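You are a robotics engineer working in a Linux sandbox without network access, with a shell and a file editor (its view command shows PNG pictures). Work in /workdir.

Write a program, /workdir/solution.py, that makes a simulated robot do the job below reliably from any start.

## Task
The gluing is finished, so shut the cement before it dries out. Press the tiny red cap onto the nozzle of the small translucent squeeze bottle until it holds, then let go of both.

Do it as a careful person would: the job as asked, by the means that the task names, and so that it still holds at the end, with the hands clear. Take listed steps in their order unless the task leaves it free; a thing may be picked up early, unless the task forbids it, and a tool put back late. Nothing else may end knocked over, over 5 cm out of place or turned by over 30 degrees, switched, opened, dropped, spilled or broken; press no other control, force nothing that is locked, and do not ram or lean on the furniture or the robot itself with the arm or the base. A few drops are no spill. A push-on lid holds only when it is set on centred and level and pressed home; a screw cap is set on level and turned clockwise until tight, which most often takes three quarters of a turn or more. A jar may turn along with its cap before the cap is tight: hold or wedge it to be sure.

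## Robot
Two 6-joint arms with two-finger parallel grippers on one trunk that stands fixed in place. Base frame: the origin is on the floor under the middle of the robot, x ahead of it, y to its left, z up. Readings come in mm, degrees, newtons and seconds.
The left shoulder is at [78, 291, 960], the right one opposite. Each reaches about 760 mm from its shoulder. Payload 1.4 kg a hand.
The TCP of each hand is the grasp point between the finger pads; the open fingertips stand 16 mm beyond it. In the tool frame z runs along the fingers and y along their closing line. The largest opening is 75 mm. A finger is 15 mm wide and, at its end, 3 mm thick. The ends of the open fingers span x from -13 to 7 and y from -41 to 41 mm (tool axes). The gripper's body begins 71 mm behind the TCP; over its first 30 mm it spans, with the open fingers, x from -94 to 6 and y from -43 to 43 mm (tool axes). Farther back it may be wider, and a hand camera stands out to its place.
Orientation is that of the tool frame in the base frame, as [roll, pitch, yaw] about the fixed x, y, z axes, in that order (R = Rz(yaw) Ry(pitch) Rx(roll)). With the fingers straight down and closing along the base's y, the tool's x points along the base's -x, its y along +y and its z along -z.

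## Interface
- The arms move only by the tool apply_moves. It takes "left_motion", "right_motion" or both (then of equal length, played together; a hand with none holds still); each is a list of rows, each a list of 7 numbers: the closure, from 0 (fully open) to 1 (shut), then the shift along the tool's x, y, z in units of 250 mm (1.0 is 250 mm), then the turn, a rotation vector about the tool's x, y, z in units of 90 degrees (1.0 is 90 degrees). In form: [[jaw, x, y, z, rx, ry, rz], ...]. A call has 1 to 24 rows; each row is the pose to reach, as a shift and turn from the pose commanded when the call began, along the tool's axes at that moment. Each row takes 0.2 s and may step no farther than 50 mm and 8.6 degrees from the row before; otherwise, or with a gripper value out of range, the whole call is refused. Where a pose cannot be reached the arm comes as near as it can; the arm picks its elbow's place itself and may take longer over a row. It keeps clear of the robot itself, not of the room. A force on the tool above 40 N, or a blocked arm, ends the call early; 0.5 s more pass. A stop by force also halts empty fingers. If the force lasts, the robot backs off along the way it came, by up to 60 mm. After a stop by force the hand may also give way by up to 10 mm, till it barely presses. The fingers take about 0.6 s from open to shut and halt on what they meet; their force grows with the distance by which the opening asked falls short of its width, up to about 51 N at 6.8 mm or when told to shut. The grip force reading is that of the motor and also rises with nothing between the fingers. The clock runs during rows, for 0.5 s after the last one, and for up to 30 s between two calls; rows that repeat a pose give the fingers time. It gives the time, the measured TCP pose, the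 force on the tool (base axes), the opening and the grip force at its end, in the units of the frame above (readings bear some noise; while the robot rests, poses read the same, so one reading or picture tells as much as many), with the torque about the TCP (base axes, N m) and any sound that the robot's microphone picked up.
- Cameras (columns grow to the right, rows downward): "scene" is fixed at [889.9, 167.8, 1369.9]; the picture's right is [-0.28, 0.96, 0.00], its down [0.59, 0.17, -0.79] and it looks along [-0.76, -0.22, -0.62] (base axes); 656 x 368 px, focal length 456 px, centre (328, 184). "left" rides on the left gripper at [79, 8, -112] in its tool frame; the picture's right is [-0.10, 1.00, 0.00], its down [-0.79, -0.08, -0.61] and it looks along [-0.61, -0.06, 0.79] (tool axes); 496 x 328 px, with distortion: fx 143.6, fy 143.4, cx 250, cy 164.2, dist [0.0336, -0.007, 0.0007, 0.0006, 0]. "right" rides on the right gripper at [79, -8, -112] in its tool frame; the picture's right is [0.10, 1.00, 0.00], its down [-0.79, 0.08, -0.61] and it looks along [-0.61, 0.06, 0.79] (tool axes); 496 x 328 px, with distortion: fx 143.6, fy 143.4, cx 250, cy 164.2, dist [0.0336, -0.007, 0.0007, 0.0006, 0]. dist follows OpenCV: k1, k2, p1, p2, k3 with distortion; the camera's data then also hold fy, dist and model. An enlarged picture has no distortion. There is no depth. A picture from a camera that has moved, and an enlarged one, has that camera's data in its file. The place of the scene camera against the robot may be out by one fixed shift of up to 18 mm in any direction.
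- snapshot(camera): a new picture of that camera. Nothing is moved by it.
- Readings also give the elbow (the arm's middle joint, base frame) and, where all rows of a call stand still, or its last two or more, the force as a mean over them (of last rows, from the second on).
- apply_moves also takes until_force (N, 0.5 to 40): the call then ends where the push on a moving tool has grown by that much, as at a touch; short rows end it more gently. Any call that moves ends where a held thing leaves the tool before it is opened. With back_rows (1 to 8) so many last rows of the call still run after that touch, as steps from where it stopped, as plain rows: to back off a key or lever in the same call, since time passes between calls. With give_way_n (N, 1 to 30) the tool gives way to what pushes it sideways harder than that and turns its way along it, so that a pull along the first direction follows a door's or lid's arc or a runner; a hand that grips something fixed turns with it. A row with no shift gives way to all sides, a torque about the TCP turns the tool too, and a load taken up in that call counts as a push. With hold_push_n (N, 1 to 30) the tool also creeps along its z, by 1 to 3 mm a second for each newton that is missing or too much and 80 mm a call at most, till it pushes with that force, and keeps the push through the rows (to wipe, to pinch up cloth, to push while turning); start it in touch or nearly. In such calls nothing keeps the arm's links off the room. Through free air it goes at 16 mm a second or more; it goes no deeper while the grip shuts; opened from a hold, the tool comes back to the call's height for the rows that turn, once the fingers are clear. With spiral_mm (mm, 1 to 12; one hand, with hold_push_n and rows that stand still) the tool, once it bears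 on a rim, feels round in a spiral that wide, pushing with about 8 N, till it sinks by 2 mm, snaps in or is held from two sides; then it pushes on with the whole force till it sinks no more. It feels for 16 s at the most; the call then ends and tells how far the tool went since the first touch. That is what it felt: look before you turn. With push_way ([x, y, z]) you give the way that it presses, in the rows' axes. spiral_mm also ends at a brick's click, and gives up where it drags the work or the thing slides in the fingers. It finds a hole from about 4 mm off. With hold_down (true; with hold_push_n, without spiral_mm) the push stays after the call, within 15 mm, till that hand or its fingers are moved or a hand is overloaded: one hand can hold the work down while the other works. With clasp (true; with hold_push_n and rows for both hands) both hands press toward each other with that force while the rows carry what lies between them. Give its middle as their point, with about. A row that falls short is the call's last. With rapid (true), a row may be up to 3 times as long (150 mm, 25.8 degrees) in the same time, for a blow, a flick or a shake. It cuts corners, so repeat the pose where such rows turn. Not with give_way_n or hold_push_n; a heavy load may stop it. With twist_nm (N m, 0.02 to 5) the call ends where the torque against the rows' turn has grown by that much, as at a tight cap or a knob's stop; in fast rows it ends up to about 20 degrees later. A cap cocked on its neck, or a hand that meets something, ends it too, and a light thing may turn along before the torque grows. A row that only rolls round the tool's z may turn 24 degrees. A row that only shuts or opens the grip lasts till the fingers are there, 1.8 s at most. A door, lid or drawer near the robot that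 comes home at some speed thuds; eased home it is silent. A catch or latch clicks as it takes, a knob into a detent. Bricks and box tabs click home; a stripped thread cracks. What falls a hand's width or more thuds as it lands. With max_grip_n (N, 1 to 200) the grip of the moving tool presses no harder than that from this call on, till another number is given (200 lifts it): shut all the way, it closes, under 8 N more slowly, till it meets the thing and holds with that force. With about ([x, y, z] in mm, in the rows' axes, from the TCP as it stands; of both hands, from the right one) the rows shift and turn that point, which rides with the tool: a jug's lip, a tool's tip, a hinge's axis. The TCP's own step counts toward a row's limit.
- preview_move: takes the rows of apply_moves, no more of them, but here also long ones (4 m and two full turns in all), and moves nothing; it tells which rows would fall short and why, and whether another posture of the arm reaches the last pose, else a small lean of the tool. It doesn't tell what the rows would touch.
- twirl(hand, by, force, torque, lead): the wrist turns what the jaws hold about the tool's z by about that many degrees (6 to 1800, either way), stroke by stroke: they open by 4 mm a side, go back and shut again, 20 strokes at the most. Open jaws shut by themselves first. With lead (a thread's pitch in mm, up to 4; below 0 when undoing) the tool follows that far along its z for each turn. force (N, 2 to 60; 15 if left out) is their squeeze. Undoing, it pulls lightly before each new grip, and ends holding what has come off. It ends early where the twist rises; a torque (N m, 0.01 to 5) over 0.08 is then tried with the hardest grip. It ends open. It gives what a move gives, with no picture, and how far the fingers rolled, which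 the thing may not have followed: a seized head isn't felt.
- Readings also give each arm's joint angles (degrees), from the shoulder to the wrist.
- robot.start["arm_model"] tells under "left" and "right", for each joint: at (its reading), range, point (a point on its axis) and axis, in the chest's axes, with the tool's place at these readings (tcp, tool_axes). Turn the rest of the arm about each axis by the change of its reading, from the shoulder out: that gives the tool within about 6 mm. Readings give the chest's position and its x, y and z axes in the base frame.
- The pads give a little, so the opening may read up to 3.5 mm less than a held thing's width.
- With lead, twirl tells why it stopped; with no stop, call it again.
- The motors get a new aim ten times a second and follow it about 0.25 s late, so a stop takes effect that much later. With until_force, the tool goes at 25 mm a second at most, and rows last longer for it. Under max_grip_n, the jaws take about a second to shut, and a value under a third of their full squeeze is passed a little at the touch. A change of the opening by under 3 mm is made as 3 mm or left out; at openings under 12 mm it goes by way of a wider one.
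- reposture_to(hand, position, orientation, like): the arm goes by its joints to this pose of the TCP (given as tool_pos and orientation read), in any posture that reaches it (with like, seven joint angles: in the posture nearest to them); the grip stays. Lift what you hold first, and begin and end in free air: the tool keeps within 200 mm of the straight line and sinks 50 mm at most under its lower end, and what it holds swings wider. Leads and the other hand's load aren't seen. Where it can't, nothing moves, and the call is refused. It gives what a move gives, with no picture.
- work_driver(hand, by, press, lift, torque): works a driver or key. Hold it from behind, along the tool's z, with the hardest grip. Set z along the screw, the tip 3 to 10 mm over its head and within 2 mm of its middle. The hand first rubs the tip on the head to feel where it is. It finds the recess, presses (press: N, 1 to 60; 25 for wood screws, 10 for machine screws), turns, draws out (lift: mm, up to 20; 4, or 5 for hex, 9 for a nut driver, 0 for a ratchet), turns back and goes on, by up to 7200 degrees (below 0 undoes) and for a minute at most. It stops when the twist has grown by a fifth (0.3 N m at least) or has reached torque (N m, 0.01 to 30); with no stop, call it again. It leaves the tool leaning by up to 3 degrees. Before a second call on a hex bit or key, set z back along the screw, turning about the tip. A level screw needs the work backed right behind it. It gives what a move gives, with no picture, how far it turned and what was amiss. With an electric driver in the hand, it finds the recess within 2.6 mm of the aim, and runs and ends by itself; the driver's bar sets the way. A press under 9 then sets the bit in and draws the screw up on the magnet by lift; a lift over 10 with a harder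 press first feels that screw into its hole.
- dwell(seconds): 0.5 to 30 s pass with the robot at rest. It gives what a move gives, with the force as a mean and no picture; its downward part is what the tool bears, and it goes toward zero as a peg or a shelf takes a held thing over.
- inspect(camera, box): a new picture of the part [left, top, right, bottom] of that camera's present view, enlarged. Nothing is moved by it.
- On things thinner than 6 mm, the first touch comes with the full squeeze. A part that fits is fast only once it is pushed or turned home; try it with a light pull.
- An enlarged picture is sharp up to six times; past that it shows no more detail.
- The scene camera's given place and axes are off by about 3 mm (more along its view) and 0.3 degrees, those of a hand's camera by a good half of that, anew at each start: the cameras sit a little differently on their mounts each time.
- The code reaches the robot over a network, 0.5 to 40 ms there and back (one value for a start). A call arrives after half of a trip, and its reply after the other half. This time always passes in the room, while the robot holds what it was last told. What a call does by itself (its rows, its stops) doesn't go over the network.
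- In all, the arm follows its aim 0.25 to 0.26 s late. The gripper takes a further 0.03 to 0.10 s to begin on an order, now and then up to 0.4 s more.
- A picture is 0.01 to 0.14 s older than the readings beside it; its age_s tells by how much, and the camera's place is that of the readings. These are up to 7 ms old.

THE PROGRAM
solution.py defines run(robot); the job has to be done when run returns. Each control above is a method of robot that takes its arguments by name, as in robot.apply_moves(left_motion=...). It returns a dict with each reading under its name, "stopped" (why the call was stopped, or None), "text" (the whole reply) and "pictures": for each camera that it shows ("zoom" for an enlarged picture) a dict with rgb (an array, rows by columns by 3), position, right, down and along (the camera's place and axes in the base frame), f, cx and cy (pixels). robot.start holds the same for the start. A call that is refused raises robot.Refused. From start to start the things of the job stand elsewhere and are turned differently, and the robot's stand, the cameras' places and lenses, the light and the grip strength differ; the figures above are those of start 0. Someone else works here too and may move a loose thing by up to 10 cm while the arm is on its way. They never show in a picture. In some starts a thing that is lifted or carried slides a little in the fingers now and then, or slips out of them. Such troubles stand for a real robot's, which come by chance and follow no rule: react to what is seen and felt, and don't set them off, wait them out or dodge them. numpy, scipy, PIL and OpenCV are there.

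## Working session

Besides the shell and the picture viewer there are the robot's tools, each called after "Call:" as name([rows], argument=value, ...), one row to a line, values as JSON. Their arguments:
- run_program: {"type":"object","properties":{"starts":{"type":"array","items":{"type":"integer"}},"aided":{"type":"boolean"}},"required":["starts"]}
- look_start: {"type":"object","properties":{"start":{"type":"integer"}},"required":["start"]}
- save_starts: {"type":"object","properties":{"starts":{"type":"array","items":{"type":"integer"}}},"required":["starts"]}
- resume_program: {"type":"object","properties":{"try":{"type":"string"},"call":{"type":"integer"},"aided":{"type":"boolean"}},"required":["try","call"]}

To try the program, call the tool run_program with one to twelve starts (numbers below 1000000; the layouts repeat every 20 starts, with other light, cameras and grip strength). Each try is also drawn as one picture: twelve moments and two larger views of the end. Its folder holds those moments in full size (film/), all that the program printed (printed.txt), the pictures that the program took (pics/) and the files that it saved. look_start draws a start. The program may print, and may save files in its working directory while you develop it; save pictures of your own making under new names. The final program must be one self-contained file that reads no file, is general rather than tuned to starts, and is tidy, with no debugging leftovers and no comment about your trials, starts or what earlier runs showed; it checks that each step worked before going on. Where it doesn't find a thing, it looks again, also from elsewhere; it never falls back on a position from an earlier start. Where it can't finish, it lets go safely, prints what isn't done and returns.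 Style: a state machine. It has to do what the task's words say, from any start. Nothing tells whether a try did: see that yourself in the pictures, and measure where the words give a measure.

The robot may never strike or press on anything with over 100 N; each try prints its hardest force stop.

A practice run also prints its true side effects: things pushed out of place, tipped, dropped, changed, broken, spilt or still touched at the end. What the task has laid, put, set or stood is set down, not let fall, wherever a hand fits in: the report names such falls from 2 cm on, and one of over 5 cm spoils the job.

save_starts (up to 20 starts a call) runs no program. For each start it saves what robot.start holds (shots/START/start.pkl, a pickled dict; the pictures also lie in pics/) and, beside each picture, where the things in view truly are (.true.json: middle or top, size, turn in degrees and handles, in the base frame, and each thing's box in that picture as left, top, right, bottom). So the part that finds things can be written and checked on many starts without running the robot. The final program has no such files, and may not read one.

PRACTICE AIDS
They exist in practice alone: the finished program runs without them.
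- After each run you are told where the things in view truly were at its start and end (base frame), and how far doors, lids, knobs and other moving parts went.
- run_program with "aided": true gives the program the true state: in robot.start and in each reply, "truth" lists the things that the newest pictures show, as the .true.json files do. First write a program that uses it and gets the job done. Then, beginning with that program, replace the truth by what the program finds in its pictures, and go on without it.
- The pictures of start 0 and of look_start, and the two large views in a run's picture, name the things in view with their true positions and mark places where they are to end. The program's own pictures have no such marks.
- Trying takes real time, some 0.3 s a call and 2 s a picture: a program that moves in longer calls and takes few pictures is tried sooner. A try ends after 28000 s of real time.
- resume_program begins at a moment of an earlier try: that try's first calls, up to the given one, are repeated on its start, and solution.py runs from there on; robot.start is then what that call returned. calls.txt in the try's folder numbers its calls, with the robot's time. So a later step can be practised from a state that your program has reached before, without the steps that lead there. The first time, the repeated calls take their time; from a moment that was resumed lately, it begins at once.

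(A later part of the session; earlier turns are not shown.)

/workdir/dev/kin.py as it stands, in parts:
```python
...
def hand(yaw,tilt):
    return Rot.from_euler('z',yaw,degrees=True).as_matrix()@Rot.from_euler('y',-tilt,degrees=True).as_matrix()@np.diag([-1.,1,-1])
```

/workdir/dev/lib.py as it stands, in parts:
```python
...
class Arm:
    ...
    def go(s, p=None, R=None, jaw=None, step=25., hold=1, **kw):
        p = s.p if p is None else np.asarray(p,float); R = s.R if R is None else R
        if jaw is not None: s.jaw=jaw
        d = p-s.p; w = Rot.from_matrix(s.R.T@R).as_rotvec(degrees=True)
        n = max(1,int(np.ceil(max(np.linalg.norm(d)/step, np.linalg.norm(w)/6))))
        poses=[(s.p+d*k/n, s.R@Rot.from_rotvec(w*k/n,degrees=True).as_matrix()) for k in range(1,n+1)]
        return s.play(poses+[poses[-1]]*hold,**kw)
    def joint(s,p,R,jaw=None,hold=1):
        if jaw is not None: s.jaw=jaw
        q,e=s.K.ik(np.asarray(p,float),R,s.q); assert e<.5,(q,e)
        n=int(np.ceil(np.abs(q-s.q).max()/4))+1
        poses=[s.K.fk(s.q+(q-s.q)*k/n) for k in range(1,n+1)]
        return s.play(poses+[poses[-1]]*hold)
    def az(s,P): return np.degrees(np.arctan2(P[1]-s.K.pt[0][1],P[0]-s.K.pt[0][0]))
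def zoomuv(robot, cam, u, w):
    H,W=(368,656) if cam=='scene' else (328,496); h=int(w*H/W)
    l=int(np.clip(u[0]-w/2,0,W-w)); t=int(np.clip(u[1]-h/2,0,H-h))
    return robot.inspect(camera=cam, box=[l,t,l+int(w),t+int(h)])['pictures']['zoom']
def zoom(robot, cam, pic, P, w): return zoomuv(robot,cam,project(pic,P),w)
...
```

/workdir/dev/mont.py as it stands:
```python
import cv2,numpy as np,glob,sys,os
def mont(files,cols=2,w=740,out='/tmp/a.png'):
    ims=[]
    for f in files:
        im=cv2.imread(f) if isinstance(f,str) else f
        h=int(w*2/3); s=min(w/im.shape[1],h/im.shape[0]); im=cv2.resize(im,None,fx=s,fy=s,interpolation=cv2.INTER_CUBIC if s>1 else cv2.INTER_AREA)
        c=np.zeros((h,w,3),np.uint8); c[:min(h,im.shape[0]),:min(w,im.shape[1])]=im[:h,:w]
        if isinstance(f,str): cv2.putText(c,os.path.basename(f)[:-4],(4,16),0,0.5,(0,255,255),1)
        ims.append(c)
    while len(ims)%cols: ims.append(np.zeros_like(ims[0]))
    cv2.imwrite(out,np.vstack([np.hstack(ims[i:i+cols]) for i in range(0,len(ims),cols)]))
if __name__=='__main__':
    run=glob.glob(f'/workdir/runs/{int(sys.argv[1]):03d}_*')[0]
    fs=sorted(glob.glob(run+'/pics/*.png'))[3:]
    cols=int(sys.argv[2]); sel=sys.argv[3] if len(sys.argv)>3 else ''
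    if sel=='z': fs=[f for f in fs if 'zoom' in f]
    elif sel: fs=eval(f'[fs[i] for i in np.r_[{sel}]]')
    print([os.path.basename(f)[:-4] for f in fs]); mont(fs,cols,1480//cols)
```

View /tmp/a.png

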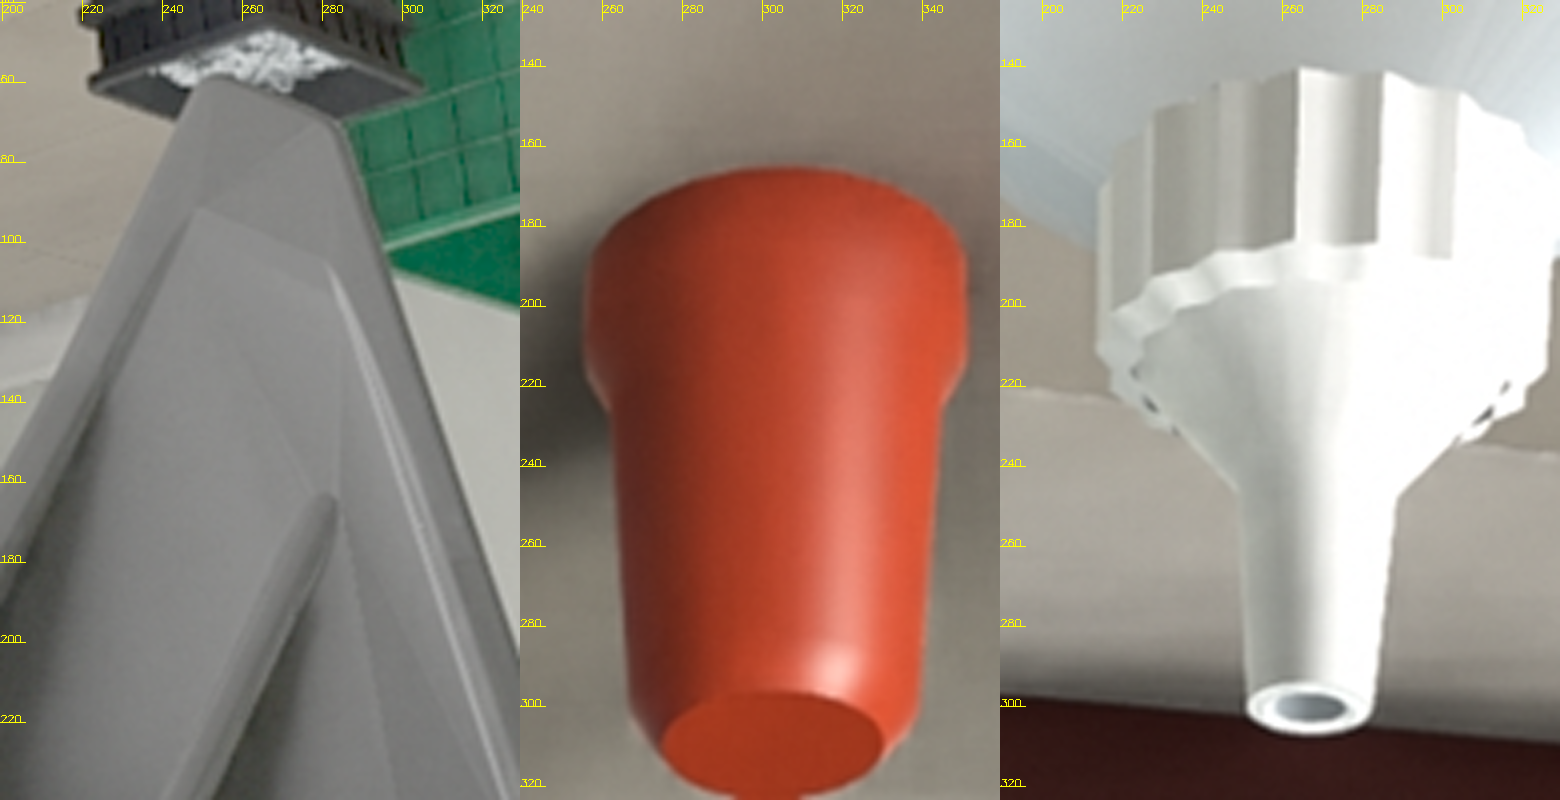

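```bash
cd /workdir; cat > dev/vis.py <<'EOF'
import numpy as np, cv2
from scipy.spatial.transform import Rotation as Rot
from scipy.ndimage import map_coordinates, gaussian_filter1d
def unit(v): v=np.asarray(v,float); return v/np.linalg.norm(v,axis=-1,keepdims=True)
class View:
    def __init__(s,pic,pos=None,axes=None):
        s.rgb=pic['rgb'].astype(np.float32); s.pos=np.array(pic['position'] if pos is None else pos,float)
        s.axes=np.array([pic['right'],pic['down'],pic['along']]) if axes is None else axes
        s.f=np.array([pic['f'],pic.get('fy',pic['f'])]); s.c=np.array([pic['cx'],pic['cy']])-.5; s.dist=pic.get('dist')
    def project(s,P):
        d=(np.asarray(P,float)-s.pos)@s.axes.T; x,y=d[...,0]/d[...,2],d[...,1]/d[...,2]
        if s.dist is not None:
            k1,k2,p1,p2,k3=s.dist; r2=x*x+y*y; k=1+k1*r2+k2*r2*r2+k3*r2**3
            x,y=x*k+2*p1*x*y+p2*(r2+2*x*x),y*k+p1*(r2+2*y*y)+2*p2*x*y
        return np.stack([x,y],-1)*s.f+s.c
    def ray(s,uv):
        xy=(np.asarray(uv,float)-s.c)/s.f
        if s.dist is not None: xy=cv2.undistortPoints(xy.reshape(-1,1,2),np.eye(3),np.array(s.dist,float)).reshape(xy.shape)
        return unit(np.concatenate([xy,np.ones(xy.shape[:-1]+(1,))],-1)@s.axes)
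def outline(prof,foot,axis,eye,step):
    """prof: (r,z) rows from foot to top. Returns silhouette points, normals and heights."""
    e=eye-foot; c=e@axis; rho=np.linalg.norm(e-c*axis); ex=(e-c*axis)/rho; ey=np.cross(axis,ex)
    d=np.diff(prof,axis=0); ang=np.arctan2(-d[:,0],d[:,1]); out=[]
    for i in range(len(d)):
        if abs(np.cos(ang[i]))>1e-3:
            n=max(1,int(np.linalg.norm(d[i])/step)); t=(np.arange(n)+.5)/n
            r,z=prof[i,0]+t*d[i,0],prof[i,1]+t*d[i,1]
            cs=(r+np.tan(ang[i])*(z-c))/rho; k=np.abs(cs)<1
            for sg in (1,-1): out.append(np.c_[r[k],z[k],sg*np.arccos(cs[k]),np.full(k.sum(),ang[i])])
        if i+1<len(d) and ang[i+1]>ang[i]:
            r,z=prof[i+1]; n=max(8,int(2*np.pi*r/step)); ph=(np.arange(n)+.5)/n*2*np.pi-np.pi
            a=np.arctan((rho*np.cos(ph)-r)/(z-c+1e-9)); k=(a>ang[i])&(a<ang[i+1])
            out.append(np.c_[np.full(k.sum(),r),np.full(k.sum(),z),ph[k],a[k]])
    r,z,ph,a=np.vstack(out).T
    rad=np.cos(ph)[:,None]*ex+np.sin(ph)[:,None]*ey
    P=foot+r[:,None]*rad+z[:,None]*axis; N=np.cos(a)[:,None]*rad+np.sin(a)[:,None]*axis
    ray=unit(P-eye); L=2.2*prof[:,0].max()+prof[-1,1]*.5; t=np.linspace(-L,L,61)
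    Q=(P+N*prof[:,0].max()*.01-foot)[:,None]+t[None,:,None]*ray[:,None]; qz=Q@axis; qr=np.sqrt(np.maximum((Q*Q).sum(-1)-qz*qz,0))
    k=~(qr<np.interp(qz,prof[1:-1,1],prof[1:-1,0],left=0,right=0)).any(1)
    return P[k],N[k],z[k]
def samples(img,uv,n,t):
    g=uv[:,None]+t[None,:,None]*n[:,None]
    return cv2.remap(img,g[...,0].astype(np.float32),g[...,1].astype(np.float32),cv2.INTER_LINEAR,borderMode=cv2.BORDER_REPLICATE)
def draw(view,P,s=3,box=None,col=(0,255,0)):
    im=cv2.resize(view.rgb[:,:,::-1].astype(np.uint8),None,fx=s,fy=s,interpolation=cv2.INTER_CUBIC)
    uv=(view.project(P)+.5)*s-.5
    for u in uv: cv2.circle(im,(int(round(u[0])),int(round(u[1]))),1,col,-1)
    lo=np.maximum(uv.min(0)-30,0).astype(int); hi=(uv.max(0)+30).astype(int)
    return im[lo[1]:hi[1],lo[0]:hi[0]]
def load(path):
    import json
    j=json.load(open(path+'.json')); j['rgb']=cv2.imread(path+'.png')[:,:,::-1]; return j
EOF
cat > /tmp/f1.py <<'EOF'
import sys; sys.path.insert(0,'dev')
from vis import *; from mont import mont
from scipy.optimize import least_squares
from scipy.spatial import cKDTree
np.set_printoptions(precision=2, suppress=True, linewidth=200)
def redpts(v):
    red=v.rgb[...,0]-v.rgb[...,1]; m=(red>35).astype(np.uint8)
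    cs,_=cv2.findContours(m,0,cv2.CHAIN_APPROX_NONE); c=max(cs,key=len)[:,0].astype(float)
    sm=gaussian_filter1d(c,3,axis=0,mode='wrap'); tg=unit(np.roll(sm,-1,0)-np.roll(sm,1,0)); n=np.c_[-tg[:,1],tg[:,0]]
    if ((sm-sm.mean(0))*n).sum()<0:n=-n
    t=np.arange(-5,5.01,.25); g=-gaussian_filter1d(samples(red,sm,n,t),3,axis=1,order=1); w=np.maximum(g-.5*g.max(1,keepdims=True),0)
    p=sm+n*((w*t).sum(1)/w.sum(1))[:,None]
    return p[(p[:,1]>4)&(p[:,1]<v.rgb.shape[0]-5)]
V=[View(load('runs/005_start0/pics/021_zoom')),View(load('runs/003_start0/pics/002_zoom'))]
E=[redpts(v) for v in V]
def prof(x): return np.array([[0,0],[x[0],0],[x[1],x[2]],[x[3],x[4]],[x[5],x[6]],[x[7],x[8]],[0,x[8]]])
def pose(x,i):
    if i==0: return x[9:12],unit([x[12],x[13],1])
    return np.r_[x[14:16],750],np.array([0,0,1.])
def res(x):
    o=[]
    for i,v in enumerate(V):
        P,N,z=outline(prof(x),*pose(x,i),v.pos,.08); uv=v.project(P); n=unit((N@v.axes.T)[:,:2])
        _,j=cKDTree(uv).query(E[i]); o.append(((E[i]-uv[j])*n[j]).sum(1))
    return np.concatenate(o)
r=V[0].ray(E[0].mean(0)); f0=V[0].pos+r*118-[0,0,6]; r=V[1].ray(E[1].mean(0)); f1=V[1].pos+r*(755-V[1].pos[2])/r[2]
x=np.r_[4.5,4.5,2.2,3.8,2.8,3.2,11,2.4,12,f0,0,0,f1[:2]]
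for k in range(3): x=least_squares(res,x,diff_step=1e-6,loss='soft_l1',x_scale=np.r_[[1]*12,.1,.1,1,1]).x
print(prof(x),x[9:],np.std(res(x)))
mont([draw(v,outline(prof(x),*pose(x,i),v.pos,.3)[0]) for i,v in enumerate(V)],2,600)
EOF
python3 /tmp/f1.py
```

```text
[[ 0.    0.  ]
 [ 4.66  0.  ]
 [ 4.66  1.85]
 [ 4.06  3.22]
 [ 3.43 11.49]
 [ 2.66 12.63]
 [ 0.   12.63]] [576.38 -40.66 754.34  -0.05   0.02 565.63 -41.9 ] 0.3037812927963287/tmp/f1.py:12: RuntimeWarning: invalid value encountered in divide
  p=sm+n*((w*t).sum(1)/w.sum(1))[:,None]
```

View /tmp/a.png

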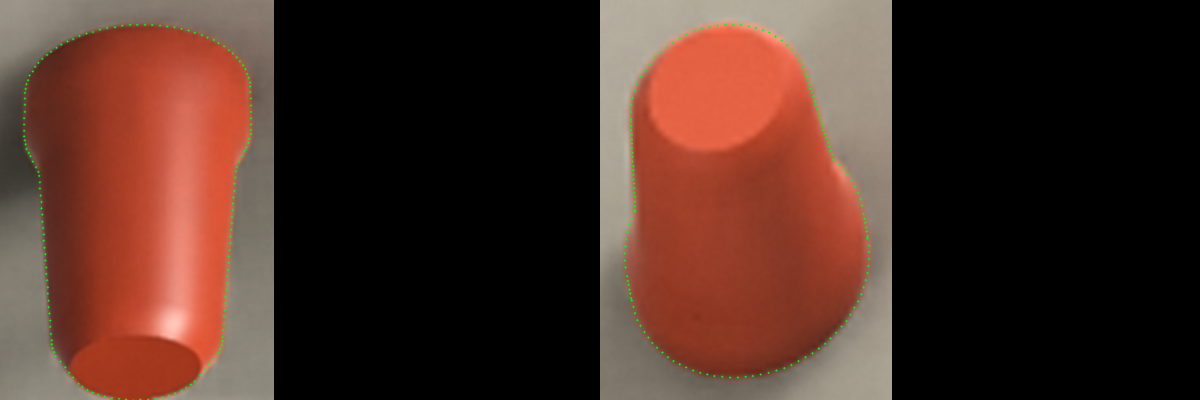

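```bash
cd /workdir; cat > dev/e4.py <<'EOF'
def run(robot):
    S=robot.start
    T={t['name']:np.array(t['centre']) for t in S['truth']}
    bot=T['squeeze bottle of plastic cement']
    pic=S['pictures']['scene']
    rgb=pic['rgb'].astype(float); red=cv2.GaussianBlur(rgb[...,0]-np.maximum(rgb[...,1],rgb[...,2]),(0,0),1.5); red[:300]=0; red[:,:150]=0; red[:,450:]=0
    v,u=np.unravel_index(red.argmax(),red.shape)
    zoomuv(robot,'scene',(u,v),72)
    zoom(robot,'scene',pic,bot,140)
    A=Arm(robot,'right')
    r=np.hypot(bot[0]-60,bot[1]+300)
    Rg=hand(A.az(bot),38 if r<600 else 52)
    A.joint(bot+[0,0,150],Rg,jaw=.7)
    A.go(bot+[0,0,75])
    pic=robot.snapshot(camera='right')['pictures']['right']
    zoom(robot,'right',pic,bot+[0,0,30],82)
    zoom(robot,'right',pic,bot,170)
EOF
cat dev/kin.py dev/lib.py dev/e4.py > solution.py
```

```text
(no output)
```

Call:
run_program(starts=[1,2,3,6,8,9,11,13,14,16,18,19], aided=true)

```text
start 1: the program ran to its end; ended at 5 s after 7 calls; force stops 0; side effects: none; picture: runs/006_start1/film.png
truly, at the start (base frame, mm): squeeze bottle of plastic cement middle [409.0, -22.0, 791.0], turned 127.0 degrees; red cap of the cement bottle middle [573.0, -49.0, 756.0], turned -45.0 degrees; square yellow-rimmed tray middle [469.0, 346.0, 760.0], turned -42.0 degrees
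truly, at the end (base frame, mm): squeeze bottle of plastic cement middle [409.0, -22.0, 791.0], turned 127.0 degrees; red cap of the cement bottle middle [573.0, -49.0, 756.0], turned -45.0 degrees; cone peg middle [694.0, -7.0, 752.0], turned -165.0 degrees; cone peg middle [697.0, 19.0, 752.0], turned -25.0 degrees; cone peg middle [707.0, 2.0, 752.0], turned -155.0 degrees; cone peg middle [712.0, -13.0, 752.0], turned 15.0 degrees; cone peg middle [716.0, -29.0, 752.0], turned 115.0 degrees; cone peg middle [726.0, -8.0, 752.0], turned 70.0 degrees; cone peg middle [739.0, -20.0, 752.0], turned -95.0 degrees; clear cement dish middle [762.0, 66.0, 753.0], turned -45.0 degrees; square yellow-rimmed tray middle [469.0, 346.0, 760.0], turned -42.0 degrees
right cmd [409. -22. 941.] t=3.8 pos=[409.1, -23.3, 945.0] ori=[179.9, 38.3, -142.0] F=[1.2, -0.3, 1.8] gap=22.2 gf=0.0 stop=None dq [-0.11 -0.56 -0.09  0.35  0.17  0.35]
right cmd [409. -22. 866.] t=5.1 pos=[410.5, -21.0, 872.1] ori=[179.9, 38.5, -141.9] F=[0.8, -0.1, 1.9] gap=22.2 gf=0.0 stop=None dq [ 0.02 -0.56 -0.53  0.59  0.19  0.36]

start 2: the program ran to its end; ended at 5 s after 7 calls; force stops 0; side effects: none; picture: runs/006_start2/film.png
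truly, at the start (base frame, mm): squeeze bottle of plastic cement middle [475.0, 2.0, 791.0], turned -86.0 degrees; square yellow-rimmed tray middle [469.0, 346.0, 760.0], turned -42.0 degrees
truly, at the end (base frame, mm): squeeze bottle of plastic cement middle [475.0, 2.0, 791.0], turned -86.0 degrees; red cap of the cement bottle middle [573.0, -49.0, 756.0], turned -45.0 degrees; cone peg middle [694.0, -7.0, 752.0], turned -165.0 degrees; cone peg middle [697.0, 19.0, 752.0], turned -25.0 degrees; small moulding middle [644.0, 150.0, 752.0], turned -45.0 degrees; plain-headed moulding middle [688.0, 90.0, 754.0], turned -20.0 degrees; cone peg middle [707.0, 2.0, 752.0], turned -155.0 degrees; cone peg middle [706.0, 30.0, 752.0], turned 55.0 degrees; cone peg middle [712.0, -13.0, 752.0], turned 15.0 degrees; small moulding middle [666.0, 147.0, 752.0], turned 5.0 degrees; cone peg middle [716.0, -29.0, 752.0], turned 115.0 degrees; cone peg middle [724.0, 29.0, 752.0], turned -75.0 degrees; cone peg middle [722.0, 8.0, 752.0], turned 35.0 degrees; cone peg middle [726.0, -8.0, 752.0], turned 70.0 degrees; cone peg middle [734.0, 16.0, 752.0], turned 155.0 degrees; cone peg middle [739.0, -20.0, 752.0], turned -95.0 degrees
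right cmd [475.   2. 941.] t=3.4 pos=[472.4, -2.4, 941.6] ori=[179.7, 37.4, -144.6] F=[-3.9, -3.9, -1.8] gap=22.6 gf=0.1 stop=None dq [-0.28 -0.61  0.52  0.69 -0.07  0.29]
right cmd [475.   2. 866.] t=4.7 pos=[477.2, 2.5, 873.9] ori=[179.7, 38.4, -144.5] F=[-0.3, -0.1, 2.3] gap=22.6 gf=0.0 stop=None dq [-0.14 -0.47 -0.97  1.04 -0.05  0.32]

start 3: the program ran to its end; ended at 5 s after 7 calls; force stops 0; side effects: none; picture: runs/006_start3/film.png
truly, at the start (base frame, mm): squeeze bottle of plastic cement middle [556.0, 19.0, 791.0], turned 150.0 degrees; square yellow-rimmed tray middle [504.0, 381.0, 760.0], turned -42.0 degrees; red cap of the cement bottle middle [608.0, -14.0, 756.0], turned -45.0 degrees
truly, at the end (base frame, mm): squeeze bottle of plastic cement middle [556.0, 19.0, 791.0], turned 150.0 degrees; red cap of the cement bottle middle [608.0, -14.0, 756.0], turned -45.0 degrees; cone peg middle [729.0, 29.0, 752.0], turned -165.0 degrees; cone peg middle [732.0, 54.0, 752.0], turned -25.0 degrees; cone peg middle [743.0, 38.0, 752.0], turned -155.0 degrees; cone peg middle [747.0, 23.0, 752.0], turned 15.0 degrees; cone peg middle [742.0, 65.0, 752.0], turned 55.0 degrees; plain-headed moulding middle [723.0, 126.0, 754.0], turned -20.0 degrees; cone peg middle [752.0, 6.0, 752.0], turned 115.0 degrees; cone peg middle [757.0, 43.0, 752.0], turned 35.0 degrees; small moulding middle [679.0, 185.0, 752.0], turned -45.0 degrees; cone peg middle [759.0, 64.0, 752.0], turned -75.0 degrees; cone peg middle [761.0, 27.0, 752.0], turned 70.0 degrees; small moulding middle [701.0, 182.0, 752.0], turned 5.0 degrees; cone peg middle [775.0, 16.0, 752.0], turned -95.0 degrees; cone peg middle [769.0, 51.0, 752.0], turned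 155.0 degrees
right cmd [556.  19. 941.] t=3.6 pos=[552.8, 16.8, 943.2] ori=[179.9, 37.5, -147.5] F=[-5.2, -3.2, -1.4] gap=23.0 gf=0.1 stop=None dq [-0.01 -0.64  0.43  0.71  0.05  0.2 ]
right cmd [556.  19. 866.] t=4.9 pos=[556.5, 19.0, 874.4] ori=[179.9, 38.6, -147.5] F=[1.1, 0.3, 2.9] gap=23.0 gf=0.0 stop=None dq [-0.03 -0.86 -0.09  0.35  0.05  0.18]

start 6: the program ran to its end; ended at 5 s after 7 calls; force stops 0; side effects: none; picture: runs/006_start6/film.png
truly, at the start (base frame, mm): squeeze bottle of plastic cement middle [414.0, -19.0, 791.0], turned -83.0 degrees; red cap of the cement bottle middle [537.0, -85.0, 756.0], turned -45.0 degrees; square yellow-rimmed tray middle [433.0, 310.0, 760.0], turned -42.0 degrees
truly, at the end (base frame, mm): squeeze bottle of plastic cement middle [414.0, -19.0, 791.0], turned -83.0 degrees; red cap of the cement bottle middle [537.0, -85.0, 756.0], turned -45.0 degrees; cone peg middle [659.0, -42.0, 752.0], turned -165.0 degrees; cone peg middle [662.0, -17.0, 752.0], turned -25.0 degrees; cone peg middle [672.0, -33.0, 752.0], turned -155.0 degrees; cone peg middle [671.0, -6.0, 752.0], turned 55.0 degrees; cone peg middle [676.0, -48.0, 752.0], turned 15.0 degrees; cone peg middle [689.0, -7.0, 752.0], turned -75.0 degrees; cone peg middle [686.0, -28.0, 752.0], turned 35.0 degrees; cone peg middle [691.0, -44.0, 752.0], turned 70.0 degrees; cone peg middle [698.0, -20.0, 752.0], turned 155.0 degrees; clear cement dish middle [726.0, 30.0, 753.0], turned -45.0 degrees; square yellow-rimmed tray middle [433.0, 310.0, 760.0], turned -42.0 degrees; black-headed moulding middle [809.0, -121.0, 754.0], turned 105.0 degrees; black-headed moulding middle [816.0, -180.0, 754.0], turned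 -115.0 degrees
right cmd [414.   -19.02 940.99] t=4.0 pos=[415.4, -19.5, 947.1] ori=[179.9, 38.3, -142.1] F=[1.2, -0.4, 1.0] gap=22.4 gf=0.0 stop=None dq [-0.13 -0.32 -0.87  0.9   0.15  0.32]
right cmd [414. -19. 866.] t=5.4 pos=[416.3, -17.6, 872.4] ori=[179.9, 38.4, -142.0] F=[-0.7, 0.2, 1.2] gap=22.4 gf=0.1 stop=None dq [-0.01 -0.36 -0.93  0.89  0.17  0.33]

start 8: the program ran to its end; ended at 6 s after 7 calls; force stops 0; side effects: none; picture: runs/006_start8/film.png
truly, at the start (base frame, mm): squeeze bottle of plastic cement middle [639.0, 30.0, 791.0], turned 175.0 degrees; red cap of the cement bottle middle [643.0, -49.0, 756.0], turned -45.0 degrees
truly, at the end (base frame, mm): squeeze bottle of plastic cement middle [639.0, 30.0, 791.0], turned 175.0 degrees; red cap of the cement bottle middle [643.0, -49.0, 756.0], turned -45.0 degrees; cone peg middle [768.0, 18.0, 752.0], turned -25.0 degrees; cone peg middle [765.0, -7.0, 752.0], turned -165.0 degrees; plain-headed moulding middle [759.0, 90.0, 754.0], turned -20.0 degrees; cone peg middle [778.0, 2.0, 752.0], turned -155.0 degrees; cone peg middle [777.0, 30.0, 752.0], turned 55.0 degrees; small moulding middle [714.0, 150.0, 752.0], turned -45.0 degrees; cone peg middle [783.0, -13.0, 752.0], turned 15.0 degrees; cone peg middle [795.0, 28.0, 752.0], turned -75.0 degrees; small moulding middle [736.0, 146.0, 752.0], turned 5.0 degrees; cone peg middle [792.0, 7.0, 752.0], turned 35.0 degrees; cone peg middle [787.0, -29.0, 752.0], turned 115.0 degrees; cone peg middle [797.0, -8.0, 752.0], turned 70.0 degrees; cone peg middle [805.0, 16.0, 752.0], turned 155.0 degrees; cone peg middle [810.0, -20.0, 752.0], turned -95.0 degrees
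right cmd [639.  30. 941.] t=4.1 pos=[635.9, 29.8, 935.4] ori=[-180.0, 51.3, -150.5] F=[-9.9, -6.9, -1.9] gap=22.8 gf=0.0 stop=None dq [ 0.17 -0.83  2.44 -0.91  0.28  0.22]
right cmd [639.  30. 866.] t=5.4 pos=[638.2, 31.0, 854.2] ori=[180.0, 51.1, -150.5] F=[12.2, 7.6, -1.1] gap=22.8 gf=0.1 stop=None dq [ 0.16  1.51 -0.8   0.2   0.27  0.21]

start 9: the program crashed; ended at 0 s after 2 calls; force stops 0; side effects: none; picture: runs/006_start9/film.png
truly, at the start (base frame, mm): squeeze bottle of plastic cement middle [613.0, 101.0, 791.0], turned 117.0 degrees; square yellow-rimmed tray middle [504.0, 310.0, 760.0], turned -42.0 degrees; red cap of the cement bottle middle [608.0, -85.0, 756.0], turned -45.0 degrees
truly, at the end (base frame, mm): squeeze bottle of plastic cement middle [613.0, 101.0, 791.0], turned 117.0 degrees; square yellow-rimmed tray middle [504.0, 310.0, 760.0], turned -42.0 degrees; red cap of the cement bottle middle [608.0, -85.0, 756.0], turned -45.0 degrees
Traceback (most recent call last):
  File "solution.py", line 99, in run
    A.joint(bot+[0,0,150],Rg,jaw=.7)
    ~~~~~~~^^^^^^^^^^^^^^^^^^^^^^^^^
  File "solution.py", line 76, in joint
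    q,e=s.K.ik(np.asarray(p,float),R,s.q); assert e<.5,(q,e)
                                                  ^^^^
AssertionError: (array([35.96, 67.08, 23.83, 36.6 , 89.99, -0.  ]), np.float64(9.690733973604196))

start 11: the program ran to its end; ended at 5 s after 7 calls; force stops 0; side effects: none; picture: runs/006_start11/film.png
truly, at the start (base frame, mm): squeeze bottle of plastic cement middle [384.0, -9.0, 791.0], turned 61.0 degrees; red cap of the cement bottle middle [537.0, -85.0, 756.0], turned -45.0 degrees; square yellow-rimmed tray middle [433.0, 311.0, 760.0], turned -42.0 degrees
truly, at the end (base frame, mm): squeeze bottle of plastic cement middle [384.0, -9.0, 791.0], turned 61.0 degrees; red cap of the cement bottle middle [537.0, -85.0, 756.0], turned -45.0 degrees; small moulding middle [608.0, 115.0, 752.0], turned -45.0 degrees; cone peg middle [659.0, -42.0, 752.0], turned -165.0 degrees; cone peg middle [662.0, -17.0, 752.0], turned -25.0 degrees; plain-headed moulding middle [653.0, 55.0, 754.0], turned -20.0 degrees; small moulding middle [630.0, 111.0, 752.0], turned 5.0 degrees; cone peg middle [672.0, -33.0, 752.0], turned -155.0 degrees; cone peg middle [671.0, -5.0, 752.0], turned 55.0 degrees; cone peg middle [689.0, -7.0, 752.0], turned -75.0 degrees; cone peg middle [686.0, -28.0, 752.0], turned 35.0 degrees; cone peg middle [698.0, -19.0, 752.0], turned 155.0 degrees; square yellow-rimmed tray middle [433.0, 311.0, 760.0], turned -42.0 degrees; clear cement dish middle [726.0, 31.0, 753.0], turned -45.0 degrees
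   !! ['right hand out of reach, approached as far as the arm can: row 14 (row 14: the arm would meet the other arm; short by 9.0 mm and 3.0 degrees)']
right cmd [384.  -9. 941.] t=3.5 pos=[379.2, -32.5, 945.7] ori=[177.4, 33.4, -144.8] F=[1.7, -1.5, 2.5] gap=22.4 gf=0.1 stop=None dq [-2.43 -0.97 -1.81  7.29 -0.22  3.6 ]
right cmd [384.  -9. 866.] t=4.8 pos=[372.9, -29.1, 872.1] ori=[177.5, 34.1, -143.9] F=[-1.5, -1.2, 1.1] gap=22.4 gf=0.0 stop=None dq [-1.44 -2.78  0.36  6.24 -0.03  3.64]

start 13: the program ran to its end; ended at 5 s after 7 calls; force stops 0; side effects: none; picture: runs/006_start13/film.png
truly, at the start (base frame, mm): squeeze bottle of plastic cement middle [513.0, -103.0, 791.0], turned -153.0 degrees; square yellow-rimmed tray middle [469.0, 275.0, 760.0], turned -42.0 degrees; red cap of the cement bottle middle [573.0, -120.0, 756.0], turned -45.0 degrees
truly, at the end (base frame, mm): squeeze bottle of plastic cement middle [513.0, -103.0, 791.0], turned -153.0 degrees; red cap of the cement bottle middle [573.0, -120.0, 756.0], turned -45.0 degrees; cone peg middle [694.0, -78.0, 752.0], turned -165.0 degrees; cone peg middle [697.0, -52.0, 752.0], turned -25.0 degrees; cone peg middle [707.0, -69.0, 752.0], turned -155.0 degrees; cone peg middle [712.0, -84.0, 752.0], turned 15.0 degrees; cone peg middle [706.0, -41.0, 752.0], turned 55.0 degrees; cone peg middle [716.0, -100.0, 752.0], turned 115.0 degrees; plain-headed moulding middle [688.0, 19.0, 754.0], turned -20.0 degrees; cone peg middle [722.0, -63.0, 752.0], turned 35.0 degrees; cone peg middle [724.0, -42.0, 752.0], turned -75.0 degrees; cone peg middle [726.0, -79.0, 752.0], turned 70.0 degrees; small moulding middle [644.0, 79.0, 752.0], turned -45.0 degrees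; cone peg middle [739.0, -91.0, 752.0], turned -95.0 degrees; cone peg middle [734.0, -55.0, 752.0], turned 155.0 degrees; small moulding middle [666.0, 76.0, 752.0], turned 5.0 degrees
right cmd [ 512.99 -103.01  940.99] t=4.0 pos=[509.3, -101.2, 944.4] ori=[179.3, 37.9, -157.1] F=[-2.1, -0.5, -0.3] gap=22.4 gf=0.0 stop=None dq [ 0.24 -0.64  0.09  0.64 -0.21  0.64]
right cmd [ 513. -103.  866.] t=5.4 pos=[514.4, -98.9, 871.7] ori=[179.3, 38.6, -157.1] F=[0.7, 1.4, 2.0] gap=22.4 gf=0.0 stop=None dq [ 0.25 -0.28 -0.69  0.36 -0.19  0.64]

start 14: the program ran to its end; ended at 5 s after 7 calls; force stops 0; side effects: none; picture: runs/006_start14/film.png
truly, at the start (base frame, mm): squeeze bottle of plastic cement middle [512.0, -7.0, 791.0], turned -169.0 degrees; red cap of the cement bottle middle [537.0, -85.0, 756.0], turned -45.0 degrees; square yellow-rimmed tray middle [433.0, 311.0, 760.0], turned -42.0 degrees
truly, at the end (base frame, mm): squeeze bottle of plastic cement middle [512.0, -7.0, 791.0], turned -169.0 degrees; red cap of the cement bottle middle [537.0, -85.0, 756.0], turned -45.0 degrees; cone peg middle [659.0, -42.0, 752.0], turned -165.0 degrees; cone peg middle [662.0, -17.0, 752.0], turned -25.0 degrees; plain-headed moulding middle [653.0, 55.0, 754.0], turned -20.0 degrees; small moulding middle [608.0, 115.0, 752.0], turned -45.0 degrees; cone peg middle [672.0, -33.0, 752.0], turned -155.0 degrees; cone peg middle [671.0, -5.0, 752.0], turned 55.0 degrees; cone peg middle [677.0, -48.0, 752.0], turned 15.0 degrees; small moulding middle [630.0, 111.0, 752.0], turned 5.0 degrees; cone peg middle [689.0, -7.0, 752.0], turned -75.0 degrees; cone peg middle [686.0, -28.0, 752.0], turned 35.0 degrees; cone peg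 middle [681.0, -64.0, 752.0], turned 115.0 degrees; cone peg middle [691.0, -43.0, 752.0], turned 70.0 degrees; cone peg middle [698.0, -19.0, 752.0], turned 155.0 degrees; cone peg middle [704.0, -55.0, 752.0], turned -95.0 degrees
right cmd [511.97  -7.03 941.  ] t=3.2 pos=[508.2, -11.3, 943.8] ori=[179.8, 37.5, -147.5] F=[-5.9, -3.5, -0.6] gap=22.2 gf=0.1 stop=None dq [-0.19 -0.96  0.67  0.8  -0.03  0.22]
right cmd [512.  -7. 866.] t=4.5 pos=[512.4, -8.6, 873.6] ori=[179.9, 38.4, -147.5] F=[0.3, 0.3, 1.5] gap=22.2 gf=0.1 stop=None dq [-0.16 -0.94 -0.04  0.59  0.1   0.24]

start 16: the program ran to its end; ended at 5 s after 7 calls; force stops 0; side effects: none; picture: runs/006_start16/film.png
truly, at the start (base frame, mm): squeeze bottle of plastic cement middle [523.0, -14.0, 791.0], turned 145.0 degrees; red cap of the cement bottle middle [537.0, -85.0, 756.0], turned -45.0 degrees; square yellow-rimmed tray middle [433.0, 311.0, 760.0], turned -42.0 degrees
truly, at the end (base frame, mm): squeeze bottle of plastic cement middle [523.0, -14.0, 791.0], turned 145.0 degrees; red cap of the cement bottle middle [537.0, -85.0, 756.0], turned -45.0 degrees; cone peg middle [659.0, -42.0, 752.0], turned -165.0 degrees; cone peg middle [662.0, -17.0, 752.0], turned -25.0 degrees; cone peg middle [672.0, -33.0, 752.0], turned -155.0 degrees; cone peg middle [671.0, -5.0, 752.0], turned 55.0 degrees; plain-headed moulding middle [653.0, 55.0, 754.0], turned -20.0 degrees; cone peg middle [677.0, -48.0, 752.0], turned 15.0 degrees; small moulding middle [608.0, 115.0, 752.0], turned -45.0 degrees; cone peg middle [689.0, -7.0, 752.0], turned -75.0 degrees; cone peg middle [686.0, -28.0, 752.0], turned 35.0 degrees; cone peg middle [681.0, -64.0, 752.0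], turned 115.0 degrees; cone peg middle [691.0, -43.0, 752.0], turned 70.0 degrees; small moulding middle [630.0, 111.0, 752.0], turned 5.0 degrees; cone peg middle [698.0, -19.0, 752.0], turned 155.0 degrees; cone peg middle [704.0, -55.0, 752.0], turned -95.0 degrees
right cmd [522.97 -14.03 941.  ] t=3.4 pos=[520.6, -18.1, 943.5] ori=[-180.0, 37.5, -148.8] F=[-3.7, -2.8, -1.5] gap=22.3 gf=0.1 stop=None dq [-0.2  -0.62  0.22  0.91  0.19  0.24]
right cmd [523. -14. 866.] t=4.7 pos=[524.9, -14.9, 874.0] ori=[179.9, 38.5, -148.8] F=[0.6, 0.5, 2.5] gap=22.3 gf=0.1 stop=None dq [-0.17 -0.66 -0.54  0.71  0.11  0.26]

start 18: the program ran to its end; ended at 5 s after 7 calls; force stops 0; side effects: none; picture: runs/006_start18/film.png
truly, at the start (base frame, mm): squeeze bottle of plastic cement middle [320.0, 127.0, 791.0], turned -2.0 degrees; square yellow-rimmed tray middle [433.0, 381.0, 760.0], turned -42.0 degrees; plain-headed moulding middle [653.0, 125.0, 754.0], turned -20.0 degrees
truly, at the end (base frame, mm): squeeze bottle of plastic cement middle [320.0, 127.0, 791.0], turned -2.0 degrees; red cap of the cement bottle middle [537.0, -14.0, 756.0], turned -45.0 degrees; square yellow-rimmed tray middle [433.0, 381.0, 760.0], turned -42.0 degrees; plain-headed moulding middle [653.0, 125.0, 754.0], turned -20.0 degrees; cone peg middle [662.0, 54.0, 752.0], turned -25.0 degrees; cone peg middle [659.0, 29.0, 752.0], turned -165.0 degrees; cone peg middle [671.0, 65.0, 752.0], turned 55.0 degrees; cone peg middle [672.0, 37.0, 752.0], turned -155.0 degrees; cone peg middle [676.0, 22.0, 752.0], turned 15.0 degrees; cone peg middle [686.0, 43.0, 752.0], turned 35.0 degrees; cone peg middle [681.0, 6.0, 752.0], turned 115.0 degrees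; cone peg middle [691.0, 27.0, 752.0], turned 70.0 degrees; cone peg middle [698.0, 51.0, 752.0], turned 155.0 degrees; cone peg middle [704.0, 15.0, 752.0], turned -95.0 degrees; clear cement dish middle [726.0, 101.0, 753.0], turned -45.0 degrees; plain-headed moulding middle [714.0, 291.0, 754.0], turned 75.0 degrees
right cmd [320. 127. 941.] t=3.6 pos=[318.8, 115.2, 938.4] ori=[-179.9, 35.7, -122.2] F=[-1.8, -4.3, -0.6] gap=22.6 gf=0.1 stop=None dq [-0.52 -0.48  0.3   2.48  0.31  0.29]
right cmd [320. 127. 866.] t=5.0 pos=[322.6, 126.8, 872.8] ori=[-179.9, 38.4, -121.7] F=[-0.4, -0.5, 2.0] gap=22.6 gf=0.1 stop=None dq [-0.21 -0.59 -0.55  0.74  0.21  0.13]

start 19: the program ran to its end; ended at 6 s after 7 calls; force stops 0; side effects: none; picture: runs/006_start19/film.png
truly, at the start (base frame, mm): squeeze bottle of plastic cement middle [435.0, -76.0, 791.0], turned -91.0 degrees; square yellow-rimmed tray middle [469.0, 275.0, 760.0], turned -42.0 degrees
truly, at the end (base frame, mm): squeeze bottle of plastic cement middle [435.0, -76.0, 791.0], turned -91.0 degrees; red cap of the cement bottle middle [573.0, -120.0, 756.0], turned -45.0 degrees; cone peg middle [694.0, -78.0, 752.0], turned -165.0 degrees; cone peg middle [697.0, -52.0, 752.0], turned -25.0 degrees; plain-headed moulding middle [688.0, 19.0, 754.0], turned -20.0 degrees; cone peg middle [707.0, -69.0, 752.0], turned -155.0 degrees; cone peg middle [706.0, -41.0, 752.0], turned 55.0 degrees; cone peg middle [712.0, -84.0, 752.0], turned 15.0 degrees; cone peg middle [716.0, -100.0, 752.0], turned 115.0 degrees; cone peg middle [724.0, -42.0, 752.0], turned -75.0 degrees; cone peg middle [722.0, -63.0, 752.0], turned 35.0 degrees; cone peg middle [726.0, -79.0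, 752.0], turned 70.0 degrees; cone peg middle [734.0, -55.0, 752.0], turned 155.0 degrees; cone peg middle [739.0, -91.0, 752.0], turned -95.0 degrees; clear cement dish middle [762.0, -5.0, 753.0], turned -45.0 degrees; square yellow-rimmed tray middle [469.0, 275.0, 760.0], turned -42.0 degrees
right cmd [435. -76. 941.] t=4.2 pos=[435.3, -75.4, 947.3] ori=[179.4, 38.6, -150.3] F=[-0.8, -0.9, 2.2] gap=22.2 gf=0.0 stop=None dq [-0.   -0.61 -0.43  0.44  0.11  0.89]
right cmd [435. -76. 866.] t=5.6 pos=[436.9, -75.3, 872.1] ori=[179.7, 38.7, -149.9] F=[0.0, 0.5, 1.6] gap=22.2 gf=0.0 stop=None dq [-0.05 -0.64 -0.34  0.28  0.13  0.54]
```

```bash
cd /workdir
python3 - <<'EOF'
import sys,glob; sys.path.insert(0,'dev')
from mont import *
fs=[]
for s in [1,2,3,6,8,11,13,14,16,18,19]:
    z=sorted(glob.glob(f'runs/006_start{s}/pics/*zoom.png')); fs+=[z[1],z[2]]
mont(fs,5,296)
EOF
```

```text
(no output)
```

View /tmp/a.png

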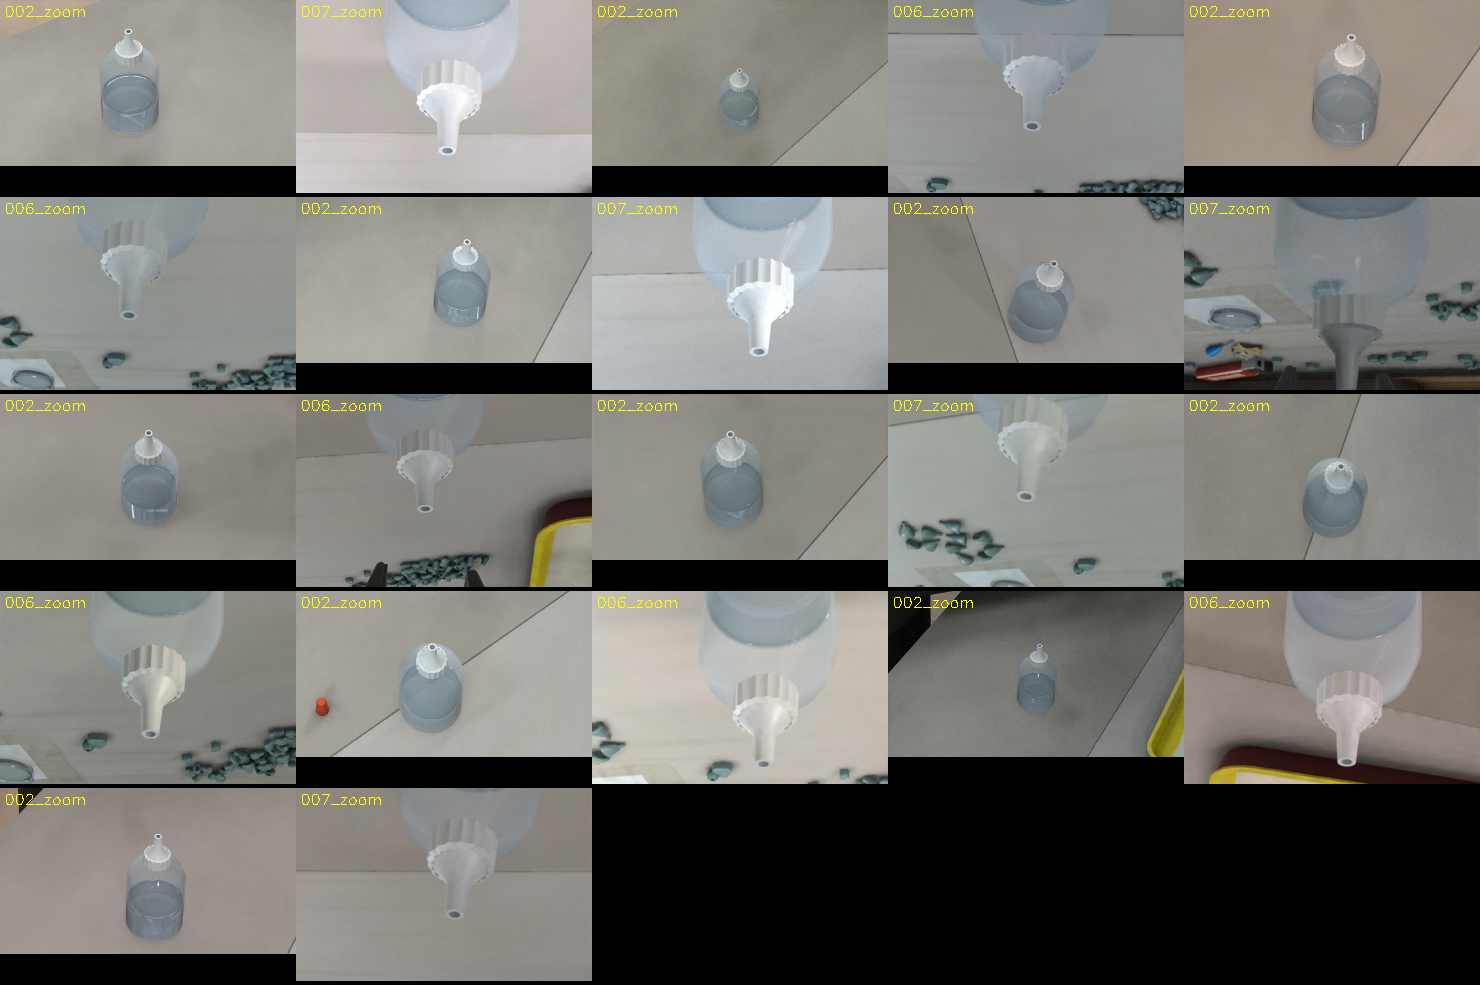

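```bash
cd /workdir; cat >> dev/vis.py <<'EOF'
def orifice_map(view,P,axis):
    """matched filter for the dark bore in its bright ring, seen at about P"""
    e1=unit(np.cross(axis,[1,.3,0.1])); e2=np.cross(axis,e1)
    J=np.c_[view.project(P+e1)-view.project(P),view.project(P+e2)-view.project(P)]
    h=int(np.ceil(2.8*np.abs(J).sum(1).max()))+1
    g=(np.arange((2*h+1)*4)+.5)/4-h-.5; X=np.stack(np.meshgrid(g,g),-1)@np.linalg.inv(J).T; r=np.linalg.norm(X,axis=-1)
    def k(m): m=cv2.resize(m.astype(np.float32),(2*h+1,2*h+1),interpolation=cv2.INTER_AREA); return m/m.sum()
    img=np.log(view.rgb[...,:2].mean(-1)+10)
    core=cv2.filter2D(img,-1,k(r<1.25)); a=np.arctan2(X[...,1],X[...,0])
    ring=[cv2.filter2D(img,-1,k((r>1.65)&(r<2.35)&(np.cos(a-t)>np.cos(np.pi/6)))) for t in np.arange(6)*np.pi/3]
    return np.min(ring,0)-core, np.mean(ring,0)-core
EOF
cat > /tmp/f2.py <<'EOF'
import sys,glob,json,pickle; sys.path.insert(0,'dev')
from vis import *; from mont import mont
from scipy.optimize import least_squares
np.set_printoptions(precision=2, suppress=True, linewidth=200)
Z=np.array([0,0,1.]); items=[]
for s in [1,2,3,6,8,9,11,13,14,16,18,19]:
    T=[t for t in json.load(open(f'shots/{s}/pics/000_scene.true.json'))['things'] if 'squeeze' in t['name']][0]
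    z=sorted(glob.glob(f'runs/006_start{s}/pics/*zoom.png'))
    for f in z[1:]:
        v=View(load(f[:-4])); P=np.r_[T['centre'][:2],833]
        m,mm=orifice_map(v,P,Z); u=v.project(P); yy,xx=np.mgrid[:m.shape[0],:m.shape[1]]
        k=np.hypot(xx-u[0],yy-u[1])<25*v.f[0]/np.linalg.norm(P-v.pos)
        m=np.where(k,m,-1); y,x=np.unravel_index(m.argmax(),m.shape); m2=m.copy(); m2[max(0,y-6):y+7,max(0,x-8):x+9]=-1
        off=v.pos+v.ray([x,y])*np.linalg.norm(P-v.pos)
        print(s,f[-12:-4],int(v.f[0]),(int(x),int(y)),'%.2f %.2f second %.2f'%(m[y,x],mm[y,x],m2.max()),off-P)
        items.append((s,f,off))
pickle.dump(items,open('/tmp/items.pkl','wb'))
EOF
python3 /tmp/f2.py
```

```text
1 002_zoom 2368 (284, 69) 0.88 0.92 second 0.12 [ -0.64 -13.63   4.39]
1 007_zoom 871 (254, 252) 0.49 0.50 second 0.02 [0.48 2.41 3.38]
1 008_zoom 423 (245, 276) 0.51 0.53 second 0.03 [0.53 2.36 3.39]
2 002_zoom 2368 (327, 156) 0.69 0.72 second 0.08 [ 7.99 -2.41 -5.52]
2 006_zoom 871 (252, 323) 0.58 0.63 second 0.53 [ 4.68  5.97 13.69]
2 007_zoom 423 (239, 253) 0.49 0.53 second 0.44 [-0.25 -1.94 -2.29]
3 002_zoom 2340 (371, 83) 0.67 0.70 second 0.04 [1.38 8.91 1.22]
3 006_zoom 871 (216, 198) 0.51 0.52 second 0.45 [ 1.14 -5.26 -3.37]
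3 007_zoom 423 (283, 298) 0.47 0.56 second 0.43 [-4.85 14.57  9.88]
6 002_zoom 2123 (379, 99) 0.69 0.76 second 0.03 [ 1.82 14.41  3.32]
6 007_zoom 871 (280, 259) 0.45 0.46 second 0.05 [-2.02  5.63  4.07]
6 008_zoom 423 (258, 279) 0.43 0.48 second 0.04 [-2.07  5.58  3.94]
8 002_zoom 2368 (367, 147) 0.67 0.71 second 0.08 [ 6.97 -3.72 -3.03]
8 007_zoom 867 (331, 267) 0.27 0.44 second 0.23 [-7.81 12.3   3.46]
8 008_zoom 423 (190, 311) 0.11 0.58 second 0.07 [  8.97 -12.95   8.72]
9 002_zoom 2368 (362, 125) 0.59 0.69 second 0.07 [ 6.08  2.71 -2.44]
11 002_zoom 2368 (329, 86) 0.87 0.89 second 0.04 [-2.25 -3.24  3.16]
11 006_zoom 867 (265, 296) 0.63 0.87 second 0.59 [ 2.85  7.14 13.46]
11 007_zoom 422 (233, 233) 0.61 0.71 second 0.56 [ 2.59 -6.48 -4.22]
13 002_zoom 2298 (306, 89) 0.68 0.71 second 0.06 [-4.67 -5.75  3.08]
13 007_zoom 871 (159, 269) 0.54 0.68 second 0.44 [  8.64 -11.51   6.63]
13 008_zoom 423 (199, 285) 0.40 0.55 second 0.37 [  8.69 -11.34   6.82]
14 002_zoom 2368 (347, 160) 0.56 0.60 second 0.11 [ 7.56 -0.95 -2.67]
14 006_zoom 869 (252, 239) 0.43 0.44 second 0.38 [0.59 1.01 1.84]
14 007_zoom 423 (274, 285) 0.45 0.54 second 0.42 [-4.03 11.16  7.  ]
16 002_zoom 2368 (302, 124) 0.55 0.57 second 0.13 [ 2.82 -7.8  -1.01]
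16 006_zoom 871 (287, 290) 0.42 0.43 second 0.16 [-0.64  8.88  8.56]
16 007_zoom 423 (264, 291) 0.32 0.34 second 0.19 [-0.64  8.73  8.37]
18 002_zoom 2368 (336, 121) 0.86 0.96 second 0.06 [-0.11  0.09  0.15]
18 006_zoom 869 (272, 286) 0.48 0.51 second 0.06 [-2.    6.33  8.62]
18 007_zoom 423 (257, 316) 0.44 0.57 second 0.41 [-1.81 10.09 15.88]
19 002_zoom 2232 (350, 107) 0.76 0.82 second 0.03 [ 5.21  2.92 -4.43]
19 007_zoom 871 (266, 212) 0.42 0.46 second 0.03 [-3.15  1.87 -2.48]
19 008_zoom 423 (255, 323) 0.30 0.32 second 0.29 [ 4.64  9.38 18.27]
```

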